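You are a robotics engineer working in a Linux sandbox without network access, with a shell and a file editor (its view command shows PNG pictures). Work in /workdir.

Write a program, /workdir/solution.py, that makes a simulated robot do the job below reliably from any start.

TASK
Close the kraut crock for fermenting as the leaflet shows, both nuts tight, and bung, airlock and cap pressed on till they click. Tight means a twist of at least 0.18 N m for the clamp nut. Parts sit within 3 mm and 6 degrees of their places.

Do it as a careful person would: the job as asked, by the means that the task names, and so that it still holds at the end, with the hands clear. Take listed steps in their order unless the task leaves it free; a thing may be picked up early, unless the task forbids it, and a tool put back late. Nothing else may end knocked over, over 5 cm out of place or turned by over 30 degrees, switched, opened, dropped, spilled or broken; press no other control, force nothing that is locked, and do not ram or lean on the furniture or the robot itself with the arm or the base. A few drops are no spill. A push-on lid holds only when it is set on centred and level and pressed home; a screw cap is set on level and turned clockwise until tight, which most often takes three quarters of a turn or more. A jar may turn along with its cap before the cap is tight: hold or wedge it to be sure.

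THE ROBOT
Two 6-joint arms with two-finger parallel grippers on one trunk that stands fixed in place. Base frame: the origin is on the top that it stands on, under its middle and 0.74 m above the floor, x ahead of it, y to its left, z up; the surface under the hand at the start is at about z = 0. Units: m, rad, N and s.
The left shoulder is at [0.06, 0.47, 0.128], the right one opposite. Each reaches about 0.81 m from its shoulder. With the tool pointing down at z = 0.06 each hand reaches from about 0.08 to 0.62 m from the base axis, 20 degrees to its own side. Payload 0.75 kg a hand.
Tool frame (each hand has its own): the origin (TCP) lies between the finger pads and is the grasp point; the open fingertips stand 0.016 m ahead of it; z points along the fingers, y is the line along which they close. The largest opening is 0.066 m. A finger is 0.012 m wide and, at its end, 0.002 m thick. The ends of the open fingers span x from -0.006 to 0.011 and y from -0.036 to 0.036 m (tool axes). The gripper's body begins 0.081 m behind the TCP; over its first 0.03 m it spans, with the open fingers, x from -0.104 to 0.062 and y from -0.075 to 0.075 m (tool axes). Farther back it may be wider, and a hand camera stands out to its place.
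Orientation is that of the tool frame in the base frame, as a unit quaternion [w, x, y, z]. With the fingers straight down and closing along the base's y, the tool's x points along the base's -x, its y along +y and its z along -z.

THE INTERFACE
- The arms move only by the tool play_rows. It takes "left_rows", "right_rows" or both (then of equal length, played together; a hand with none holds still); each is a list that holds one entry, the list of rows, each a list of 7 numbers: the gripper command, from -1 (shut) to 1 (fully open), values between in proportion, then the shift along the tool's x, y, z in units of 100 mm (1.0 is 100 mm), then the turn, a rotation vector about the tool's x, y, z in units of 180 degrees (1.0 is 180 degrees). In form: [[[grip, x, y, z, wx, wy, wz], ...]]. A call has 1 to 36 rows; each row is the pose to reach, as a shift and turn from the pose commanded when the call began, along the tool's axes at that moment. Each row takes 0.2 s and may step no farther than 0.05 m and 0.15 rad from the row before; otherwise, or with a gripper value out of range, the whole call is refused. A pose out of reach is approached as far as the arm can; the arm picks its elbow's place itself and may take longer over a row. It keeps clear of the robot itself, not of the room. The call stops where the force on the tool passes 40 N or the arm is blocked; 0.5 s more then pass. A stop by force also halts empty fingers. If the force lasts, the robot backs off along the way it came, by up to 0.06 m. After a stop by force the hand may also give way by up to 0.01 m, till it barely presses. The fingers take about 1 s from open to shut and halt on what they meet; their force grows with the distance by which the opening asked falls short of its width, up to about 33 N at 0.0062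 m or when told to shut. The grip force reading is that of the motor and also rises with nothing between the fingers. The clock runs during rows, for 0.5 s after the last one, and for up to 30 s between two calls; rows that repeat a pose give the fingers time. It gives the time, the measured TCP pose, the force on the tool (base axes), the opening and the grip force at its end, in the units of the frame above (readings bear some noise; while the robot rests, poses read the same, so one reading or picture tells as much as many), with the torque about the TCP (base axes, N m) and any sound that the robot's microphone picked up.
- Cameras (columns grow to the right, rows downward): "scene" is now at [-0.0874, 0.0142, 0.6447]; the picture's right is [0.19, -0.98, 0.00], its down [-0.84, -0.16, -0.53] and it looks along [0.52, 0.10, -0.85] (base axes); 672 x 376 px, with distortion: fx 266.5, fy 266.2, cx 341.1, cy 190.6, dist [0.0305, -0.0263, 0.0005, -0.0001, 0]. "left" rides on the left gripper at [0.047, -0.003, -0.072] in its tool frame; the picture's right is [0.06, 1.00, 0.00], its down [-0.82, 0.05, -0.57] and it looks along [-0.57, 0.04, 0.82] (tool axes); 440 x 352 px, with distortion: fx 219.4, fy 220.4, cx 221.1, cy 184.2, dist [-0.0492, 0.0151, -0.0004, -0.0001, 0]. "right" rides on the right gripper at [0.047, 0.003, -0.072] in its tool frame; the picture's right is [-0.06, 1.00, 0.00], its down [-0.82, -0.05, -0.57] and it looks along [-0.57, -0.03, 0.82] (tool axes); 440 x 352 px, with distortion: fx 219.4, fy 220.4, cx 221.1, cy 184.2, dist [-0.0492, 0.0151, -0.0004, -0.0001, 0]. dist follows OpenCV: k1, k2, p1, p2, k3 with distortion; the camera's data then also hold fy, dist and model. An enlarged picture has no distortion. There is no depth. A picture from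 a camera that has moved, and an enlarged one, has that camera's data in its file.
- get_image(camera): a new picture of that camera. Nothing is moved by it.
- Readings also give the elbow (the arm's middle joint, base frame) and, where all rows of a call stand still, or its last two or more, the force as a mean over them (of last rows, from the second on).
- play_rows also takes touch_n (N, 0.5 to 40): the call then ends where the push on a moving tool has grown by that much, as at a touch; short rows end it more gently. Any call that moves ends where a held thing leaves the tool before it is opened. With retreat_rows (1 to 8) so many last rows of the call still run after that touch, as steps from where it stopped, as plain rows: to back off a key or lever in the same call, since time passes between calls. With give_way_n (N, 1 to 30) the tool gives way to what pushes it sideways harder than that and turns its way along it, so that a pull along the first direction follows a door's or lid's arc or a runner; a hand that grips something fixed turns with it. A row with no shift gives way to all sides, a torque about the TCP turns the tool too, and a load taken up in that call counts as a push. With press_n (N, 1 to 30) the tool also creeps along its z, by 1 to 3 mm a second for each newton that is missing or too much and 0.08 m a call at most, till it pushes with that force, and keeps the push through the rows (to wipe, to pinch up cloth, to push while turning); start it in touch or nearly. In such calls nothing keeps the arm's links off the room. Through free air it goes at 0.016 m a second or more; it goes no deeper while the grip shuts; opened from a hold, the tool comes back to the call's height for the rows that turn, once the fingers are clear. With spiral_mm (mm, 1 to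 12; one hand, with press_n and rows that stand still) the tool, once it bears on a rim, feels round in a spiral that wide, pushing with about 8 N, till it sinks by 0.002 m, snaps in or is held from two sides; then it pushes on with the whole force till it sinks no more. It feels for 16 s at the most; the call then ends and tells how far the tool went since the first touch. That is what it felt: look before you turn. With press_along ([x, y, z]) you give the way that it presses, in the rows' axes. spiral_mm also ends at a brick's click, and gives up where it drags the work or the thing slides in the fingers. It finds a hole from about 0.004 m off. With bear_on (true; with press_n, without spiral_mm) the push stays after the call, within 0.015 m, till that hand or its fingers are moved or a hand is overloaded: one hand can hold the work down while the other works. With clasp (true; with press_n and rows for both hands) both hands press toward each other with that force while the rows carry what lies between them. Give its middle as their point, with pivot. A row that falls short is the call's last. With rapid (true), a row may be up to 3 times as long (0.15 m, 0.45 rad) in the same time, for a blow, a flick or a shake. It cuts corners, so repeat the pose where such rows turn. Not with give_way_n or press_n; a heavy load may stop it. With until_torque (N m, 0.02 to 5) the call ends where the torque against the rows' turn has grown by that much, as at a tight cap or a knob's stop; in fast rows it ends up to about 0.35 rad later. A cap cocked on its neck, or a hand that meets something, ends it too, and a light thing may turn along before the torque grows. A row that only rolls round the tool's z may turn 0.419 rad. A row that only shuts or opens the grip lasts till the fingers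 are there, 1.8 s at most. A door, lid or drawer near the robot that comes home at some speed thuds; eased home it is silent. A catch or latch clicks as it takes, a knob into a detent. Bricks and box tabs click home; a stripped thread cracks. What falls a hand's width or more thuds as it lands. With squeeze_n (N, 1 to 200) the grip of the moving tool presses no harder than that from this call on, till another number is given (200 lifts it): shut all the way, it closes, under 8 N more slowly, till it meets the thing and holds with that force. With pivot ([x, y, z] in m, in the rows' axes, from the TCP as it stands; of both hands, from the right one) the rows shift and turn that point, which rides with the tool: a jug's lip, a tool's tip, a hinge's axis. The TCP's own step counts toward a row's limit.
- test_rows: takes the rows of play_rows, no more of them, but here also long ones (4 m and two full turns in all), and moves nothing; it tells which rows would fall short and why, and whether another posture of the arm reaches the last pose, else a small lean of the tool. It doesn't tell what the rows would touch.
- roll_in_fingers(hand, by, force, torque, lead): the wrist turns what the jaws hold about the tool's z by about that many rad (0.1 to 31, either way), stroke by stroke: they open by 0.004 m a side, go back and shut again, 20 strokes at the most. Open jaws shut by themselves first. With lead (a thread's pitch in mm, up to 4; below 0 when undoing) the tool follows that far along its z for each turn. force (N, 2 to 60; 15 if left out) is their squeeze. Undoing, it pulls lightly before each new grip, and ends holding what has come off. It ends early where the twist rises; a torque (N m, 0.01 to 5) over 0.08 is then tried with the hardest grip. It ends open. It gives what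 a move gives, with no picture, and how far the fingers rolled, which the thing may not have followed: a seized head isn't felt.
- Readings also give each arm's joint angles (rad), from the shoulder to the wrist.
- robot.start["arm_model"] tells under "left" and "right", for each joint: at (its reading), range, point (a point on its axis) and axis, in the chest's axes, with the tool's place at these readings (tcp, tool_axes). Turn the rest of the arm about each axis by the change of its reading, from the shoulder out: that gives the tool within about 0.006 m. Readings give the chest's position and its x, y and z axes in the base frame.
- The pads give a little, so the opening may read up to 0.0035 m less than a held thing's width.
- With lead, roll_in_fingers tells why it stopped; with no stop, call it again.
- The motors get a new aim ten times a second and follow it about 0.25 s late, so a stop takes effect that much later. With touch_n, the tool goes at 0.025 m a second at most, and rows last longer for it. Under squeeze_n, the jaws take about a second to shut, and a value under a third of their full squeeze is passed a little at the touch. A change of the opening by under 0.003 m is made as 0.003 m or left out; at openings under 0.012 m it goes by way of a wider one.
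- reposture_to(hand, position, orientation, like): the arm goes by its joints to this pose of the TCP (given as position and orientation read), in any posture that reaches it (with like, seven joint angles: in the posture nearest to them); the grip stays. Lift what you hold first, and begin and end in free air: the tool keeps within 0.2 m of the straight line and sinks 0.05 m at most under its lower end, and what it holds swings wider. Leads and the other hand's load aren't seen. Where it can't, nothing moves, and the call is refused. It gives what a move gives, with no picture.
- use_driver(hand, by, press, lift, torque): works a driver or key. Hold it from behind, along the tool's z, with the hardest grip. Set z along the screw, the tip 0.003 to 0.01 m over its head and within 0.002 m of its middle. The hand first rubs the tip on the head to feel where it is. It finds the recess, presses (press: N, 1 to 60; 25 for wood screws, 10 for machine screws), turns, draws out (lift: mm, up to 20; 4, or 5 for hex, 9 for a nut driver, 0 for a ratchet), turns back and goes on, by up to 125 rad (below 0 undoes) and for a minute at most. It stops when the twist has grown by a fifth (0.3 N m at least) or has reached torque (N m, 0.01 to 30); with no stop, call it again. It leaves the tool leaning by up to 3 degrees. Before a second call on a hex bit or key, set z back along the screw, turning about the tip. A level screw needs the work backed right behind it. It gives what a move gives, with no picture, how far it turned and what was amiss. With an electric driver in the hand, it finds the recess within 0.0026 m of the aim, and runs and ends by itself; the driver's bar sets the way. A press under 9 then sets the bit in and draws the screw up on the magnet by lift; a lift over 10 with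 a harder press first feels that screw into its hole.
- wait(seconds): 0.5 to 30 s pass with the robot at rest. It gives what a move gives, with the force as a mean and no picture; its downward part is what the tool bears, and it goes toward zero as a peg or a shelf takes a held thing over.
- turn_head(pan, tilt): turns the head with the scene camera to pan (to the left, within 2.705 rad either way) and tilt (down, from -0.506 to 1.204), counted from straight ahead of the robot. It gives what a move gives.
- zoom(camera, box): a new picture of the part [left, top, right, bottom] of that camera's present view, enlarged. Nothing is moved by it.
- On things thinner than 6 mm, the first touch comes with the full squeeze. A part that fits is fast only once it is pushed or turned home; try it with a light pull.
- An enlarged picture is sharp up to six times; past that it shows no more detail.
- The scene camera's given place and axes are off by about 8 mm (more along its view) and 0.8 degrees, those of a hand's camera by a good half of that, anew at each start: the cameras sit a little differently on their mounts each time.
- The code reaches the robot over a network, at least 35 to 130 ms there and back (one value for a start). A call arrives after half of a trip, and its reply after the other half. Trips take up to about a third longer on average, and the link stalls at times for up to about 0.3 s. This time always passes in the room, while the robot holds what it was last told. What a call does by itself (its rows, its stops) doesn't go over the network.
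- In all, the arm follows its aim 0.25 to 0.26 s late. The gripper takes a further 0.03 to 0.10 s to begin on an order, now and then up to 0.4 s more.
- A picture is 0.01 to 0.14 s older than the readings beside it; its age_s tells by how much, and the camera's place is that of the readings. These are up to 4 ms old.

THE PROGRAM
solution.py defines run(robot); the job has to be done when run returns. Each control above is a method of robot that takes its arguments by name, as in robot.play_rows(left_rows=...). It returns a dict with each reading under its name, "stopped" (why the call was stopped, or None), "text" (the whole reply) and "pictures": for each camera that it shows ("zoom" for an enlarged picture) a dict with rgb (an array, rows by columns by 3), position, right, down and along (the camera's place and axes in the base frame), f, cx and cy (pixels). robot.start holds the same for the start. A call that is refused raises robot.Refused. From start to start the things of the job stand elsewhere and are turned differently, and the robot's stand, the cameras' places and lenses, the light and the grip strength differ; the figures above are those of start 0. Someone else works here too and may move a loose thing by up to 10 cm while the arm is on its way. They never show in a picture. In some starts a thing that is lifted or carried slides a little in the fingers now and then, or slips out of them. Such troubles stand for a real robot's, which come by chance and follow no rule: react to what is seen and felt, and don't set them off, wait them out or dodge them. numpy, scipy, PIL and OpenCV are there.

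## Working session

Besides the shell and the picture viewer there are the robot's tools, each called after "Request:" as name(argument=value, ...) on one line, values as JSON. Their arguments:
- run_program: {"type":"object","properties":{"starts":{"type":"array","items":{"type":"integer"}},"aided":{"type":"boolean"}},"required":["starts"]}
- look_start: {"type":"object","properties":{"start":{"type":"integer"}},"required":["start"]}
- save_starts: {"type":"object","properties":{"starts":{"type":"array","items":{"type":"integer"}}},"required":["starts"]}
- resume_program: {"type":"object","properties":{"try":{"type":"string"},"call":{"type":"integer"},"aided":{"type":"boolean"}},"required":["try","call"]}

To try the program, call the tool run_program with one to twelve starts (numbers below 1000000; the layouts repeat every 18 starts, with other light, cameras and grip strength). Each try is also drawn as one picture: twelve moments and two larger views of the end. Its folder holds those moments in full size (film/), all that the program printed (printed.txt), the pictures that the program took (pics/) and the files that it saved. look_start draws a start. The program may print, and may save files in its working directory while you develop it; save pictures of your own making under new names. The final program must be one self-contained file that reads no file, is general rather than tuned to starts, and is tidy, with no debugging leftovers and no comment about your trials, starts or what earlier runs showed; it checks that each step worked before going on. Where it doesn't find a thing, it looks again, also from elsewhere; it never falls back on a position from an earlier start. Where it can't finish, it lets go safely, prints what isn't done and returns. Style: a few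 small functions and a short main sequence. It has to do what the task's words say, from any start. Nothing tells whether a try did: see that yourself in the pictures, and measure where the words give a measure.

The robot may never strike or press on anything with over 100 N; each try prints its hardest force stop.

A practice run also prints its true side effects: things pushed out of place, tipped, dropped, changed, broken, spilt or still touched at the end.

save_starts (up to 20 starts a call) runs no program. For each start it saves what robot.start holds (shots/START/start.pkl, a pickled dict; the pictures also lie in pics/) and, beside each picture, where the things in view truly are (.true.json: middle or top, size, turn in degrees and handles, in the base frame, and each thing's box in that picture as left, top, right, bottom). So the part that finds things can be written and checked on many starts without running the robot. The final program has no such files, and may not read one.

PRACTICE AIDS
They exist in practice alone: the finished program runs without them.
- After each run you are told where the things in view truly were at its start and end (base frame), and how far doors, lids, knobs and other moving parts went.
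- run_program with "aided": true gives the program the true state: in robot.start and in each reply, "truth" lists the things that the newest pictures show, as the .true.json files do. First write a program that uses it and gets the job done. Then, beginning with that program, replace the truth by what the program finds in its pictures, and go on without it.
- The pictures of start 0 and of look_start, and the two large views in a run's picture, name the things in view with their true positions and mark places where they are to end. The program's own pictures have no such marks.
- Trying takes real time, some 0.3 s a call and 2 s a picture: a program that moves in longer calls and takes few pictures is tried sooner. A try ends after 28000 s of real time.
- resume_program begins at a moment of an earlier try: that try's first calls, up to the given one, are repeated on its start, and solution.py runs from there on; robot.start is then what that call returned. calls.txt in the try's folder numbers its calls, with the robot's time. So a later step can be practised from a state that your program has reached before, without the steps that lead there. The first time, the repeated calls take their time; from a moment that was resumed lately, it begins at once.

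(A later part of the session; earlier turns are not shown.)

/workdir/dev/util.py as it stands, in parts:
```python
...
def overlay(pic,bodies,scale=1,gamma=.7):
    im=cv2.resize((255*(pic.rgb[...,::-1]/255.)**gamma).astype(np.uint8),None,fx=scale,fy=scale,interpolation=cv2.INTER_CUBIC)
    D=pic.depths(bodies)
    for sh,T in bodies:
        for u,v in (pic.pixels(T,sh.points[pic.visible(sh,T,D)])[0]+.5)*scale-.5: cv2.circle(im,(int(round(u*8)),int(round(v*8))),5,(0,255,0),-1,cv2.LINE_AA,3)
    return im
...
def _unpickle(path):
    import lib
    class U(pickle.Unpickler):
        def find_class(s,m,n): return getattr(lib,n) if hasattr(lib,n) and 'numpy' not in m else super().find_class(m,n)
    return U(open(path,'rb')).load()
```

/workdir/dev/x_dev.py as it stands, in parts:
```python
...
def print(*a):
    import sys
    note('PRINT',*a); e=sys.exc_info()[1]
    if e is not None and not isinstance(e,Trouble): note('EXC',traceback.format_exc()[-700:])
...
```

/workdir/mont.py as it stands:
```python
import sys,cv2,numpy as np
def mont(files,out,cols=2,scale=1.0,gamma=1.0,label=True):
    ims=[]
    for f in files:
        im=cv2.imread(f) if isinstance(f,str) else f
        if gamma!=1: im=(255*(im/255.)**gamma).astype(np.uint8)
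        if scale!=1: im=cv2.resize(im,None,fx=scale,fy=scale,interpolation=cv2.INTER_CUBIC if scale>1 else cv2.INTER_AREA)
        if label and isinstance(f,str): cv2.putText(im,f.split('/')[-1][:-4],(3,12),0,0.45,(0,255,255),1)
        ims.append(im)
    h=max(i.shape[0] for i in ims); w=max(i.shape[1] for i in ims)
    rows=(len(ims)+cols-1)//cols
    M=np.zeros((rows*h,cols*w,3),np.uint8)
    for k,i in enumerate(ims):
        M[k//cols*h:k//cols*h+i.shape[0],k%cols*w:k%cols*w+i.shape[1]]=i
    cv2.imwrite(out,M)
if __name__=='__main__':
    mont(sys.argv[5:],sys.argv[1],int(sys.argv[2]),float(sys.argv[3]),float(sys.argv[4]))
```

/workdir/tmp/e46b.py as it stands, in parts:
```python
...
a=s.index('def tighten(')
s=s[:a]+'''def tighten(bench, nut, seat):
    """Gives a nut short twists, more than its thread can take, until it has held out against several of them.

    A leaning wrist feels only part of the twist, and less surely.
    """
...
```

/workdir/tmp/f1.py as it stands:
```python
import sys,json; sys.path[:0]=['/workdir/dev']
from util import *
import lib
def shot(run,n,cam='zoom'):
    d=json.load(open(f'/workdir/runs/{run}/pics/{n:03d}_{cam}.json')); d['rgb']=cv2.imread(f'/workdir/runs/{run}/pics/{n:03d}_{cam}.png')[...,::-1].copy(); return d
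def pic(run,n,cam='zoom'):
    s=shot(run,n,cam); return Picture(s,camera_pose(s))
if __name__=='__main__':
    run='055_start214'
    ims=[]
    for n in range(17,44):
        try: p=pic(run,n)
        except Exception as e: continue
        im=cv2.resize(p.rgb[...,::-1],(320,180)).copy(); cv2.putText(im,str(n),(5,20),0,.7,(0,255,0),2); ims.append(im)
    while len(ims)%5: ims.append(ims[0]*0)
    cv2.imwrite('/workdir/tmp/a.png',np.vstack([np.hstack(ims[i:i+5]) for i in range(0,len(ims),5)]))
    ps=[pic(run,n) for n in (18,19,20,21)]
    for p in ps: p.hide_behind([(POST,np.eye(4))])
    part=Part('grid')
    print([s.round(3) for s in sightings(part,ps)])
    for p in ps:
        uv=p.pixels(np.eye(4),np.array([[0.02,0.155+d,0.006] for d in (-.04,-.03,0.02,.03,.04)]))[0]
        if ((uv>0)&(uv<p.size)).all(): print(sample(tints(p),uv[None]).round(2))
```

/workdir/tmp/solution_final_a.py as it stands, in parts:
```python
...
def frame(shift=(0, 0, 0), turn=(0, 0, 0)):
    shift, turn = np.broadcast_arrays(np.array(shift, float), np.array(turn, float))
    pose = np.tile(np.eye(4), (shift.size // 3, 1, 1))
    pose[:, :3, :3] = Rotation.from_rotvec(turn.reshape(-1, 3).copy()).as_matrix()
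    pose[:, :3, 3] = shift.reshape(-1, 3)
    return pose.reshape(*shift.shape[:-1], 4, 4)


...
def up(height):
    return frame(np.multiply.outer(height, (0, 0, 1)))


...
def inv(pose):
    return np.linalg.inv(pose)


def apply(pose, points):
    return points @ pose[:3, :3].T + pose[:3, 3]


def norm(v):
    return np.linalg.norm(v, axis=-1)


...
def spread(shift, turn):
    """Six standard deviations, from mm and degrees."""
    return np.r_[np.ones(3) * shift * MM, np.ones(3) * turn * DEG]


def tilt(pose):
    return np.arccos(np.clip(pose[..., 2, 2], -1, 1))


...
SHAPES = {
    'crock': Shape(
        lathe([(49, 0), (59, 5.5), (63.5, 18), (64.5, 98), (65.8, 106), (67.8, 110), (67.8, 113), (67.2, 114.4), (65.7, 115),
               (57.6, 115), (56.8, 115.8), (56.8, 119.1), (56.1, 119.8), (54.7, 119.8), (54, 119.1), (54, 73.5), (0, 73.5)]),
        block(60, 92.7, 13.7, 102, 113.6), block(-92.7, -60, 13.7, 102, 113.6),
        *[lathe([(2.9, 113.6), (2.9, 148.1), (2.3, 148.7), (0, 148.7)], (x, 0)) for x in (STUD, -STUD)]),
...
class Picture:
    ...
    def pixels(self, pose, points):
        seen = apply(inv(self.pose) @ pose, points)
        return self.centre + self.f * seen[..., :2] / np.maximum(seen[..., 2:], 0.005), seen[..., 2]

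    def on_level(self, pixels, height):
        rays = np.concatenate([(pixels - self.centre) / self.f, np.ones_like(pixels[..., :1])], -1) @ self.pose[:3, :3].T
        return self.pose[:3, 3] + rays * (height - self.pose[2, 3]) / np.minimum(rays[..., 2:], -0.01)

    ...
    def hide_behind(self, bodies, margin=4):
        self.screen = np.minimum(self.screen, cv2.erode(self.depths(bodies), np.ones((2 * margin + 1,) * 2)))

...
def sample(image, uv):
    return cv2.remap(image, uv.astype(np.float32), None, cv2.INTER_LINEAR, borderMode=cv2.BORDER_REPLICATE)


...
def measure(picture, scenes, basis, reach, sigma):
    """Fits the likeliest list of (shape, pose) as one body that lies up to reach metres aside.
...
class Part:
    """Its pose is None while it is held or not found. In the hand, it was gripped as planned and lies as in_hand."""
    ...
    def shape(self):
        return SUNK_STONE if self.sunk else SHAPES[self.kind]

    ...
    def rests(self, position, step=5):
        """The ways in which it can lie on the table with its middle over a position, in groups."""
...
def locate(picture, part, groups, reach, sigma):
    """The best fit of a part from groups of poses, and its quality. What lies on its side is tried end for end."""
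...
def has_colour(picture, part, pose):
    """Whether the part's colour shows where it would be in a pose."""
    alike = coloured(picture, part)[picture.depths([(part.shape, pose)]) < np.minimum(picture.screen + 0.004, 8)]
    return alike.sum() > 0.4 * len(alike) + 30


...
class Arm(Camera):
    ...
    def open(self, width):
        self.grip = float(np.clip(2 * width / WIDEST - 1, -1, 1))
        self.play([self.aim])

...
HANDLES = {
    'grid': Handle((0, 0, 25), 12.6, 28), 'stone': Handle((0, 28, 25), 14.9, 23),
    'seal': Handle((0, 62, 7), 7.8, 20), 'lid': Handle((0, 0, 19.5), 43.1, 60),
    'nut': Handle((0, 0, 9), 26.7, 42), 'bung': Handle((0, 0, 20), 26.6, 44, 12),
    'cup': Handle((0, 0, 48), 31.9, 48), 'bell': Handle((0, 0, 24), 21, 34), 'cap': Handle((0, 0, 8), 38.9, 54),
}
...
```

View /workdir/tmp/a.png

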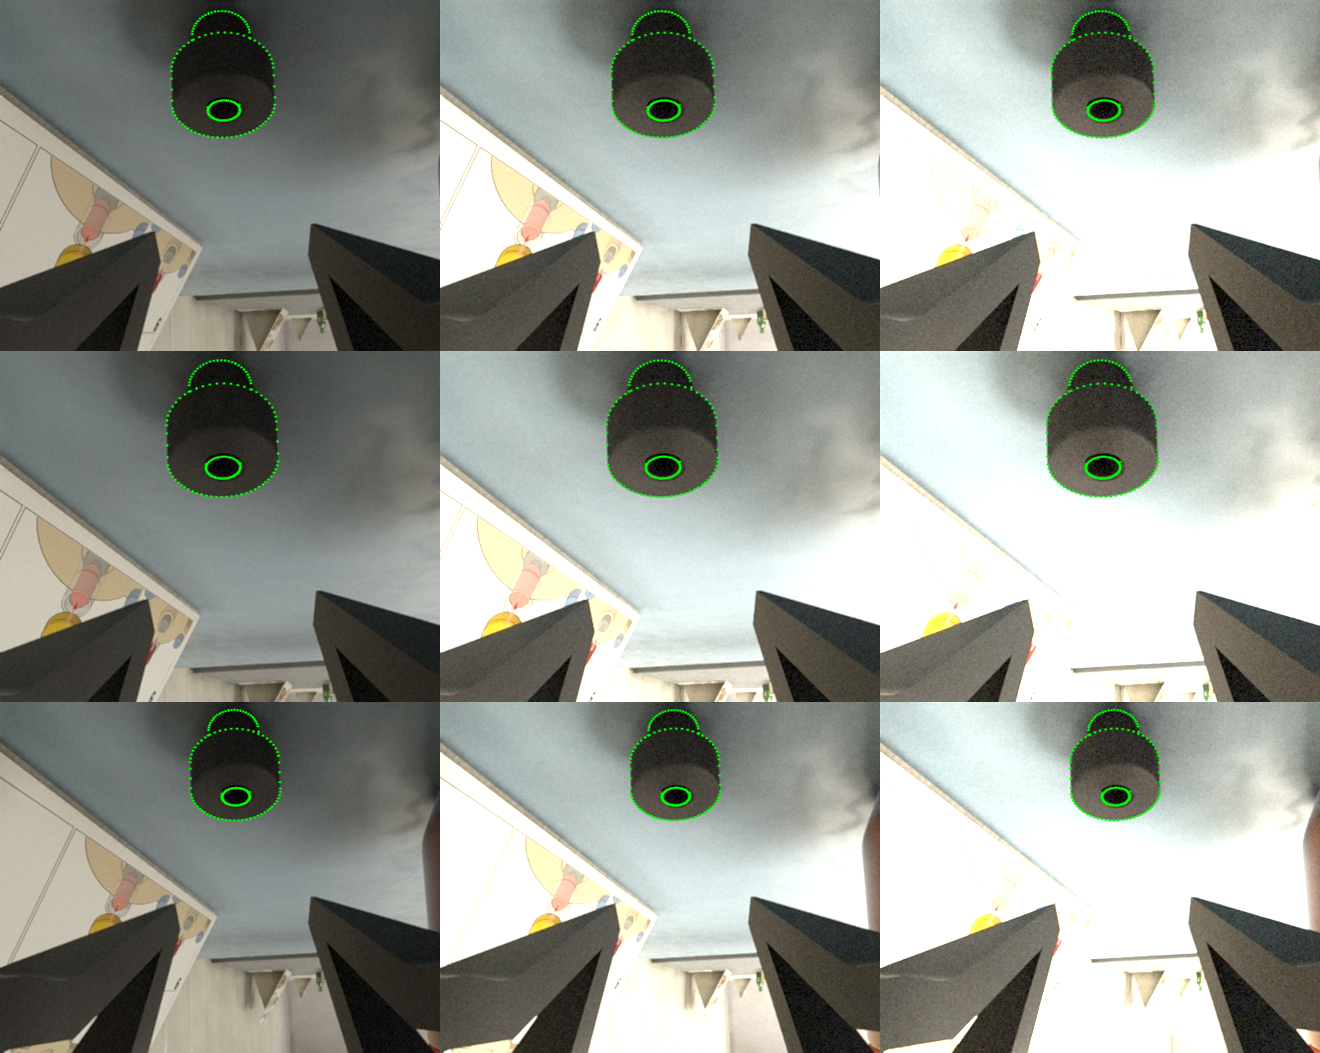

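```bash
cd /workdir && cat dev/x_dev.py | head -120; grep -h "confirm" runs/054_start19*/notes.txt | head -10
```

```text
import pickle,time,os,traceback,builtins
LOG=[]; CALLS=[0]; MOVES=[]; OUT=open('notes.txt','w')
np.set_printoptions(suppress=True,precision=1,linewidth=200)
T0=time.time()
def note(*a): builtins.print(f'[{CALLS[0]}]',*[round(x,2) if isinstance(x,float) else x for x in a],flush=True,file=OUT)
def print(*a):
    import sys
    note('PRINT',*a); e=sys.exc_info()[1]
    if e is not None and not isinstance(e,Trouble): note('EXC',traceback.format_exc()[-700:])
TRUTH=[None]
class Counted:
    def __init__(s,r): s.r=r; s.start=r.start; s.Refused=r.Refused
    def __getattr__(s,n):
        f=getattr(s.r,n)
        def g(**k):
            CALLS[0]+=1; r=f(**k)
            if 'truth' in r: TRUTH[0]=r['truth']
            if n=='test_rows' and 'every row is in' not in r['text']: note('TEST',r['text'][:200])
            if n in('zoom','test_rows','get_image') and (r.get('heard') or 'heard' in r['text']): note('SOUND IN',n,r.get('heard'),r['text'][-100:])
            if n not in('zoom','test_rows','get_image'):
                MOVES.append(dict(call=CALLS[0],name=n,opt={a:b for a,b in k.items() if 'rows' not in a},reply={a:b for a,b in r.items() if a!='pictures'}))
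                for l in r['text'].split('\n'):
                    if any(w in l.lower() for w in('sound','click','thud','crack','heard')): note('SOUND',l[:150])
                if r.get('stopped'): note('STOP',r['stopped'][:110].replace('; the commanded pose is now the measured one',''))
            return r
        return g
def wrap(cls,name,after):
    f=getattr(cls,name)
    def g(*a,**k):
        r=f(*a,**k); after(r,*a,**k); return r
    setattr(cls,name,g)
def hook(name,after):
    f=globals()[name]
    def g(*a,**k):
        r=f(*a,**k); after(r,*a,**k); return r
    globals()[name]=g
def _played(r,a,path,**k): MOVES[-1].update(side=a.side,aim=path[-1].copy(),q=a.q.copy(),tool=a.tool,sag=a.sag.copy(),rows=len(path),ok=r)
wrap(Arm,'play',_played)
_fit=fit; LAST=[None]; KEEP=[False]
def kind_of(shape): return ([k for k,v in SHAPES.items() if v is shape]+['stone'])[0]
def fit(pictures,scene,*a,**k):
    r=_fit(pictures,scene,*a,**k); LAST[0]=(pictures,scene(r.x),r); return r
def pack(p): return dict(jpg=cv2.imencode('.jpg',p.rgb,[cv2.IMWRITE_JPEG_QUALITY,97,cv2.IMWRITE_JPEG_SAMPLING_FACTOR,cv2.IMWRITE_JPEG_SAMPLING_FACTOR_444])[1],f=p.f,centre=p.centre,pose=p.pose,png=cv2.imencode('.png',(p.screen*2000).astype(np.uint16))[1])
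def keep(tag):
    pictures,scene,r=LAST[0]; n=0
    for p,b in zip(pictures,scene):
        LOG.append(dict(call=CALLS[0],tag=tag,kinds=[kind_of(s) for s,_ in b],poses=[T for _,T in b],q=r.quality(slice(n,n+len(b))),pic=pack(p),truth=TRUTH[0])); n+=len(b)
def _measured(r,picture,scenes,basis,reach,sigma):
    import inspect
    if 'sight' not in [f.function for f in inspect.stack(0)[1:5]]:
        LOG.append(dict(call=CALLS[0],tag='m',kinds=[kind_of(s) for s,_ in scenes[0]],poses=r[0],q=r[1],pic=pack(picture),truth=TRUTH[0]))
hook('measure',_measured)
def true_rel(bench,part,pose):
    if not TRUTH[0]: return ''
    c=[t for t in TRUTH[0] if t['name']=='kraut crock']; m=apply(pose,part.shape.middle)
    p=sorted([t for t in TRUTH[0] if t['name'].endswith(part.kind)],key=lambda t:norm(t['centre']-m))
    if not c or not p: return ''
    C=frame((*c[0]['centre'][:2],0),(0,0,c[0]['yaw']*DEG))
    if C[:2,0]@bench.crock.pose[:2,0]<0: C=C@spin('z',np.pi)
    return 'true',apply(inv(C),np.array(p[0]['centre']))*1e3,p[0]['tilt']
_sight=sight
def sight(bench,arm,part,seat):
    try: pose,seated=_sight(bench,arm,part,seat)
    except Trouble: r=LAST[0][2]; note(' sight failed',part.kind,(r.matched).round(),(r.expected).round()); raise
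    finally: keep('sight'); qs=[round(float(l['q']),2) for l in LOG[-2:]]; r=LAST[0][2]; n=len(r.matched)//2; qs+=['own %.2f/%.2f'%(r.quality([0]),r.quality([n]))]
    rel=inv(bench.crock.pose)@pose
    note(' sight',part.kind,arm.side[0],*qs,apply(rel,part.shape.middle)*1e3,*true_rel(bench,part,pose),'mis',np.array(misfit(part,pose,seated)),'trim',(apply(arm.trim,pose[:3,3])-pose[:3,3])*1e3)
    return pose,seated
def probe(arm,nut,torque,angle,start):
    r=arm.reply; s=arm.side; g=apply(inv(start),apply(nut.pose,NUT_GRIP[:3,3]))
    note('h %.1f turn %.0f T %s'%(nut.pose[2,3]*1e3,angle/DEG,','.join('%.2f'%t for t in torque)),'dev',(apply(arm.tool,g)-apply(start,g))*1e3,'M',r[s+'_moment'],'w',r[s+'_grip_width'],'lag6 %.0f'%((arm.aim-arm.q)[5]*1e3),truth(arm,'nut',nut.middle) if AIDED[0] else '')
hook('reach_nut',lambda r,*a:note('stroke',r[0].side,len(r[1]),180-tilt(r[1][0])/DEG))
hook('turn_nut',lambda r,arm,nut,*a,**k:note('h %.1f turns %.2f T %s'%(nut.pose[2,3]*1e3,nut.turns,','.join('%.2f'%t for t in r))))
def _pressed(r,a,goal,force,point): note('  press',force,(apply(a.tool,point)-apply(goal,point))*1e3,'Fz',a.reply[a.side+'_force'][2])
wrap(Arm,'press',_pressed)
hook('pick',lambda r,bench,part,move:r and note('picked',part.kind,move.arm.side,'cost %.1f lean %.0f'%(move.cost,180-tilt(move.arm.tool)/DEG),'w %.1f'%(move.arm.opening*1e3),twist(move.grasp@part.in_hand)/spread(1,1)))
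def save(bench,start,tag):
    st=dict(start={k:v for k,v in start.items()},fits=bench.ear.fits,calls=CALLS[0],parts=[p.__dict__ for p in bench.parts],head=(bench.head.correction,bench.head.lens.pose,bench.head.lens.f,bench.head.lens.centre,bench.head.lens.size),
        arms=[{k:(bench.parts.index(v) if k=='load' and v else v) for k,v in a.__dict__.items() if k not in('robot','lens','reply','ear')} for a in bench.arms])
    pickle.dump(st,open(f'state_{tag}.pkl','wb')); note('== saved',tag,'%.0f s'%(time.time()-T0),'cpu %.0f'%time.process_time())
    pickle.dump(dict(log=LOG,moves=MOVES),open('log.pkl','wb'))
def load(robot,path):
    st=pickle.load(open(path,'rb')); robot.start=st['start']; CALLS[0]=st['calls']
    so=Ear(st.get('fits',0)); arms=[Arm(robot,s,so) for s in('left','right')]; head=Head.__new__(Head); head.robot=robot; head.lens=Picture.__new__(Picture)
    head.correction,head.lens.pose,head.lens.f,head.lens.centre,head.lens.size=st['head']
    b=Bench(head,arms)
    for p,d in zip(b.parts,st['parts']): p.__dict__.update(d); p.not_at=p.not_at if isinstance(p.not_at,tuple) else ()
    for a,d in zip(arms,st['arms']):
        a.__dict__.update({k:v for k,v in d.items() if k not in('low','high','sounds','ear')})
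        if a.load is not None: a.load=b.parts[a.load]
    return b
def dev_run(robot,job,state=None):
    robot=Counted(robot); AIDED[0]='truth' in robot.start; bench=None
    try:
        if state: bench=load(robot,state)
        else: bench=get_ready(robot); save(bench,robot.start,'ready')
        KEEP[0]=True
        job(bench,lambda tag:save(bench,robot.start,tag))
    except Exception as e:
        note('EXC',traceback.format_exc()[-900:] if not isinstance(e,Trouble) else (e,[f.name for f in traceback.extract_tb(e.__traceback__)][2:]))
        builtins.print('EXC',repr(e)[:100])
        if bench: save(bench,robot.start,'exc')
    pickle.dump(dict(log=LOG,moves=MOVES),open('log.pkl','wb'))
def truth(arm,name,near):
    t=arm.robot.zoom(camera=arm.side,box=[0,0,440,352]).get('truth',[])
    return [([round(c*1e3) for c in x['centre']],round(x['yaw']),x['tilt']) for x in t if name in x['name'] and norm(np.array(x['centre'][:2])-near[:2])<.04]
AIDED=[False]
```

```bash
cd /workdir && cat > tmp/f4.py <<'E'
import sys; sys.path[:0]=['/workdir/tmp']
from f1 import *
run='055_start207'
part=Part('bung')
p=pic(run,1401)
crock=frame((0.382,0.075,0),(0,0,np.radians(-95)))
bodies=[(SHAPES['crock'],crock),(SHAPES['lid'],crock@up(.1233))]
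poses,q=measure(p,[bodies],frame((0.429,0.145,0.05)),0.03,spread([30,30,10],[1,1,2])); print(q,poses[0][:3,3])
ims=[]
for off in ((0,0,0),(0.003,0,0),(-0.003,0,0),(0,0.003,0),(0,-0.003,0),(0.002,0.002,0)):
    p=pic(run,1401)
    b2=[(s,frame(off)@T) for (s,_),T in zip(bodies,poses)]
    p.hide_behind(b2,2)
    pos=p.on_level(p.size/2.,0.012)
    pose,q=locate(p,part,part.rests(pos),0.012+part.shape.radius/4,spread([30,30,2],[.25,.25,6]))
    uv,z=p.pixels(pose,part.shape.cloud)
    shown=(sample(p.screen,uv[None])[0]>z)
    print(off,pose[:3,3].round(3),round(np.degrees(tilt(pose))),round(q,2),'shown',shown.mean().round(2),'col',has_colour(p,part,pose))
    ims.append(overlay(p,[(part.shape,pose)],1,.6))
cv2.imwrite('/workdir/tmp/a.png',np.vstack([np.hstack(ims[i:i+3]) for i in range(0,len(ims),3)]))
E
python3 tmp/f4.py
```

```text
0.3322767665681573 [ 0.38131621  0.08759234 -0.00904625]
(0, 0, 0) [0.43  0.146 0.013] 90 0.19 shown 0.37 col True
(0.003, 0, 0) [0.429 0.145 0.   ] 0 0.0 shown 0.77 col True
(-0.003, 0, 0) [0.413 0.113 0.013] 90 0.74 shown 0.09 col True
(0, 0.003, 0) [0.429 0.145 0.   ] 0 0.0 shown 0.71 col True
(0, -0.003, 0) [0.402 0.122 0.013] 90 0.38 shown 0.25 col True
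(0.002, 0.002, 0) [0.429 0.145 0.   ] 0 0.0 shown 0.73 col True
```

View /workdir/tmp/a.png

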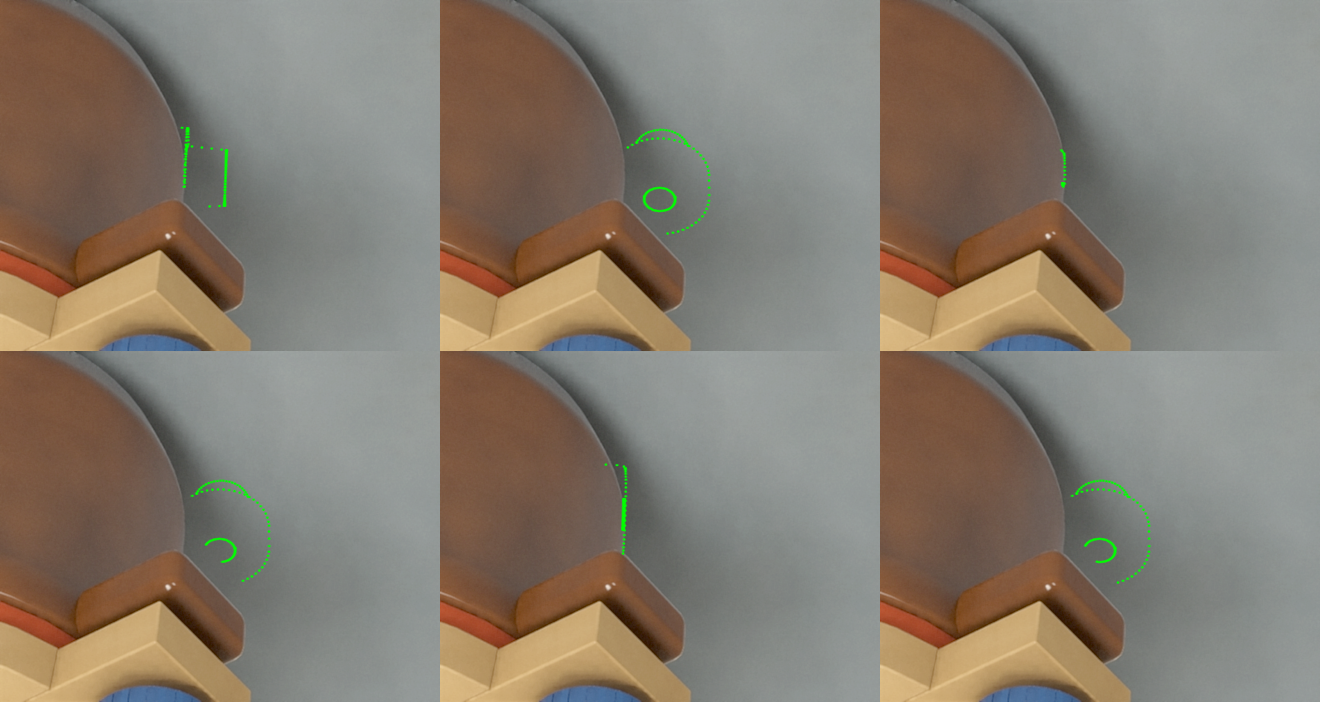

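```bash
cd /workdir && cat tmp/ld.py | head -30; cat > tmp/f5.py <<'E'
import sys; sys.path[:0]=['/workdir/tmp']
from f1 import *
import util
rows=[]
for d in sorted(glob.glob('/workdir/runs/054_*')+glob.glob('/workdir/runs/049_*')+glob.glob('/workdir/runs/048_*')):
    try: L=util._unpickle(d+'/log.pkl')['log']
    except Exception as e: print(d,e); continue
    best={}
    for l in L:
        if l['tag']=='m' and len(l['kinds'])==1 and l['kinds'][0]!='leaflet':
            k=l['kinds'][0]; m=apply(l['poses'][0],SHAPES[k].middle)
            if m[2]<0.035 or k=='crock':
                key=(l['call'],k)
                if key not in best or l['q']>best[key]['q']: best[key]=l
    for (c,k),l in best.items():
        p=l['pic']; scr=cv2.imdecode(p['png'],-1).astype(np.float32)/2000
        seen=apply(inv(p['pose'])@l['poses'][0],SHAPES[k].cloud); uv=p['centre']+p['f']*seen[:,:2]/seen[:,2:]
        inside=((uv>0)&(uv<scr.shape[::-1])).all(1)
        shown=(sample(scr,uv[None])[0]>seen[:,2])&inside
        rows.append((d[-12:],c,k,round(l['q'],2),round(shown.mean(),2),round(inside.mean(),2),'head' if p['pose'][2,3]>.5 else 'hand',apply(l['poses'][0],SHAPES[k].middle).round(3),round(float(norm(apply(l['poses'][0],SHAPES[k].middle)-p['pose'][:3,3])),2)))
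pickle.dump(rows,open('/workdir/tmp/f5.pkl','wb'))
print(len(rows))
print('--- accepted-ish but largely hidden')
for r in rows:
    if r[3]>(.39 if r[2]=='cup' else .53) and r[4]<.6: print(r)
print('--- hand, near')
for k in HANDLES:
    print(k,sorted(r[3] for r in rows if r[2]==k and r[6]=='hand' and r[8]<.2)[:14])
print('--- far bung')
print(sorted(r[3] for r in rows if r[2]=='bung' and r[8]>=.2))
E
time python3 tmp/f5.py
```

```text
import pickle,sys,types
sys.path.insert(0,'/workdir/dev')
from lib import *
import lib
np.set_printoptions(suppress=True,precision=2,linewidth=200)
def load(run,tag):
    st=pickle.load(open(f'/workdir/runs/{run}/state_{tag}.pkl','rb')); robot=types.SimpleNamespace(start=st['start'])
    so=Ear(st.get("fits",0)); arms=[Arm(robot,s,so) for s in('left','right')]; head=Head.__new__(Head); head.robot=robot; head.lens=Picture.__new__(Picture)
    head.correction,head.lens.pose,head.lens.f,head.lens.centre,head.lens.size=st['head']
    b=Bench(head,arms)
    for p,d in zip(b.parts,st['parts']): p.__dict__.update(d)
    for a,d in zip(arms,st['arms']):
        a.__dict__.update({k:v for k,v in d.items() if k not in('low','high',"sounds","ear")})
        if a.load is not None: a.load=b.parts[a.load]
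        a.failures=[]
    return b
1357
--- accepted-ish but largely hidden
('048_start168', 380, 'seal', np.float64(0.9), np.float64(0.38), np.float64(0.67), 'hand', array([0.333, 0.472, 0.005]), 0.14)
('048_start168', 409, 'seal', np.float64(0.92), np.float64(0.42), np.float64(0.69), 'hand', array([0.332, 0.497, 0.005]), 0.14)
('048_start170', 380, 'seal', np.float64(1.0), np.float64(0.59), np.float64(0.85), 'hand', array([0.396, 0.327, 0.004]), 0.15)
('048_start171', 304, 'seal', np.float64(1.0), np.float64(0.54), np.float64(0.79), 'hand', array([0.493, 0.458, 0.005]), 0.14)
('048_start173', 23, 'grid', np.float64(0.87), np.float64(0.27), np.float64(1.0), 'head', array([0.487, 0.08 , 0.013]), 0.86)
('048_start173', 27, 'grid', np.float64(0.86), np.float64(0.27), np.float64(1.0), 'head', array([0.487, 0.081, 0.019]), 0.86)
('048_start173', 472, 'seal', np.float64(1.0), np.float64(0.51), np.float64(0.76), 'hand', array([0.291, 0.446, 0.006]), 0.14)
('048_start174', 359, 'seal', np.float64(1.0), np.float64(0.53), np.float64(0.79), 'hand', array([0.299, 0.505, 0.005]), 0.15)
('048_start175', 300, 'seal', np.float64(0.98), np.float64(0.55), np.float64(0.83), 'hand', array([0.254, 0.384, 0.004]), 0.15)
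('048_start177', 361, 'seal', np.float64(1.0), np.float64(0.5), np.float64(0.71), 'hand', array([0.435, 0.355, 0.004]), 0.15)
('048_start179', 324, 'seal', np.float64(1.0), np.float64(0.57), np.float64(0.83), 'hand', array([0.435, 0.325, 0.004]), 0.15)
('049_start180', 266, 'seal', np.float64(1.0), np.float64(0.58), np.float64(0.82), 'hand', array([0.416, 0.564, 0.004]), 0.15)
('049_start183', 53, 'stone', np.float64(0.89), np.float64(0.28), np.float64(0.28), 'hand', array([0.526, 0.127, 0.015]), 0.32)
('049_start184', 319, 'seal', np.float64(1.0), np.float64(0.45), np.float64(0.71), 'hand', array([0.261, 0.454, 0.004]), 0.15)
('049_start185', 571, 'seal', np.float64(1.0), np.float64(0.59), np.float64(0.82), 'hand', array([0.29 , 0.061, 0.005]), 0.15)
('049_start185', 646, 'seal', np.float64(0.92), np.float64(0.52), np.float64(0.71), 'hand', array([0.288, 0.061, 0.005]), 0.15)
('049_start185', 913, 'seal', np.float64(0.98), np.float64(0.47), np.float64(0.67), 'hand', array([0.289, 0.06 , 0.005]), 0.15)
('049_start187', 273, 'seal', np.float64(1.0), np.float64(0.58), np.float64(0.85), 'hand', array([0.308, 0.564, 0.005]), 0.15)
('049_start188', 140, 'stone', np.float64(0.64), np.float64(0.56), np.float64(1.0), 'hand', array([0.485, 0.16 , 0.015]), 0.18)
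('049_start188', 535, 'seal', np.float64(1.0), np.float64(0.5), np.float64(0.75), 'hand', array([0.409, 0.314, 0.004]), 0.15)
('049_start189', 294, 'seal', np.float64(1.0), np.float64(0.51), np.float64(0.8), 'hand', array([0.481, 0.453, 0.004]), 0.15)
('049_start191', 23, 'grid', np.float64(0.85), np.float64(0.3), np.float64(1.0), 'head', array([0.488, 0.073, 0.008]), 0.86)
('049_start191', 27, 'grid', np.float64(0.86), np.float64(0.3), np.float64(1.0), 'head', array([0.49 , 0.073, 0.019]), 0.86)
('049_start191', 303, 'seal', np.float64(1.0), np.float64(0.47), np.float64(0.73), 'hand', array([0.294, 0.44 , 0.005]), 0.14)
('054_start193', 298, 'seal', np.float64(1.0), np.float64(0.54), np.float64(0.8), 'hand', array([0.251, 0.408, 0.004]), 0.15)
('054_start195', 492, 'seal', np.float64(0.98), np.float64(0.38), np.float64(0.62), 'hand', array([0.428, 0.352, 0.005]), 0.14)
('054_start196', 501, 'seal', np.float64(1.0), np.float64(0.54), np.float64(0.81), 'hand', array([0.221, 0.352, 0.006]), 0.15)
('054_start196', 534, 'seal', np.float64(1.0), np.float64(0.47), np.float64(0.73), 'hand', array([0.29 , 0.03 , 0.004]), 0.14)
('054_start199', 322, 'seal', np.float64(1.0), np.float64(0.34), np.float64(0.64), 'hand', array([0.327, 0.578, 0.005]), 0.14)
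('054_start201', 35, 'stone', np.float64(0.88), np.float64(0.36), np.float64(0.36), 'head', array([-0.111,  0.155,  0.015]), 0.65)
('054_start201', 36, 'stone', np.float64(0.84), np.float64(0.36), np.float64(0.36), 'head', array([-0.111,  0.223,  0.015]), 0.67)
('054_start201', 37, 'stone', np.float64(0.84), np.float64(0.39), np.float64(0.39), 'head', array([-0.111,  0.252,  0.015]), 0.68)
('054_start201', 364, 'seal', np.float64(1.0), np.float64(0.44), np.float64(0.69), 'hand', array([0.471, 0.411, 0.005]), 0.14)
('054_start203', 113, 'grid', np.float64(0.78), np.float64(0.59), np.float64(0.59), 'hand', array([0.205, 0.061, 0.02 ]), 0.15)
('054_start203', 115, 'grid', np.float64(0.8), np.float64(0.59), np.float64(0.59), 'hand', array([0.205, 0.061, 0.02 ]), 0.15)
('054_start203', 224, 'stone', np.float64(0.9), np.float64(0.54), np.float64(1.0), 'hand', array([0.231, 0.031, 0.016]), 0.16)
--- hand, near
grid [np.float64(0.04), np.float64(0.06), np.float64(0.09), np.float64(0.09), np.float64(0.1), np.float64(0.15), np.float64(0.59), np.float64(0.78), np.float64(0.78), np.float64(0.8), np.float64(0.85), np.float64(0.86), np.float64(0.87), np.float64(0.88)]
stone [np.float64(0.19), np.float64(0.21), np.float64(0.28), np.float64(0.36), np.float64(0.48), np.float64(0.61), np.float64(0.61), np.float64(0.64), np.float64(0.68), np.float64(0.75), np.float64(0.78), np.float64(0.79), np.float64(0.79), np.float64(0.83)]
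seal [np.float64(0.9), np.float64(0.92), np.float64(0.92), np.float64(0.96), np.float64(0.96), np.float64(0.96), np.float64(0.96), np.float64(0.97), np.float64(0.97), np.float64(0.97), np.float64(0.98), np.float64(0.98), np.float64(0.98), np.float64(0.98)]
lid [np.float64(0.08), np.float64(0.12), np.float64(0.23), np.float64(0.79), np.float64(0.86), np.float64(0.87), np.float64(0.9), np.float64(0.9), np.float64(0.91), np.float64(0.92), np.float64(0.92), np.float64(0.93), np.float64(0.93), np.float64(0.93)]
nut [np.float64(0.0), np.float64(0.81), np.float64(0.81), np.float64(0.84), np.float64(0.84), np.float64(0.85), np.float64(0.85), np.float64(0.85), np.float64(0.86), np.float64(0.86), np.float64(0.86), np.float64(0.89), np.float64(0.89), np.float64(0.89)]
bung [np.float64(0.56), np.float64(0.64), np.float64(0.68), np.float64(0.69), np.float64(0.7), np.float64(0.7), np.float64(0.71), np.float64(0.72), np.float64(0.73), np.float64(0.73), np.float64(0.74), np.float64(0.74), np.float64(0.75), np.float64(0.75)]
cup [np.float64(0.4), np.float64(0.41), np.float64(0.42), np.float64(0.44), np.float64(0.44), np.float64(0.46), np.float64(0.47), np.float64(0.47), np.float64(0.49), np.float64(0.5), np.float64(0.5), np.float64(0.52), np.float64(0.53), np.float64(0.53)]
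bell [np.float64(0.82), np.float64(0.83), np.float64(0.87), np.float64(0.88), np.float64(0.88), np.float64(0.88), np.float64(0.88), np.float64(0.88), np.float64(0.88), np.float64(0.89), np.float64(0.89), np.float64(0.89), np.float64(0.9), np.float64(0.9)]
cap [np.float64(0.86), np.float64(0.89), np.float64(0.91), np.float64(0.91), np.float64(0.93), np.float64(0.93), np.float64(0.95), np.float64(0.96), np.float64(0.96), np.float64(0.97), np.float64(0.97), np.float64(0.97), np.float64(0.97), np.float64(0.97)]
--- far bung
[np.float64(0.0), np.float64(0.0), np.float64(0.0), np.float64(0.14), np.float64(0.16), np.float64(0.19), np.float64(0.21), np.float64(0.22), np.float64(0.23), np.float64(0.25), np.float64(0.34), np.float64(0.34), np.float64(0.44), np.float64(0.65), np.float64(0.7), np.float64(0.73), np.float64(0.75), np.float64(0.78), np.float64(0.78), np.float64(0.79), np.float64(0.79), np.float64(0.8), np.float64(0.81), np.float64(0.82), np.float64(0.82), np.float64(0.83), np.float64(0.83), np.float64(0.83), np.float64(0.84), np.float64(0.84), np.float64(0.84), np.float64(0.84), np.float64(0.85), np.float64(0.85), np.float64(0.85), np.float64(0.85), np.float64(0.85), np.float64(0.85), np.float64(0.85), np.float64(0.86), np.float64(0.86), np.float64(0.87), np.float64(0.87), np.float64(0.87), np.float64(0.87), np.float64(0.87), np.float64(0.87), np.float64(0.88), np.float64(0.89), np.float64(0.9), np.float64(0.91)]
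real	0m7.477s
user	0m6.231s
sys	0m0.960s
```

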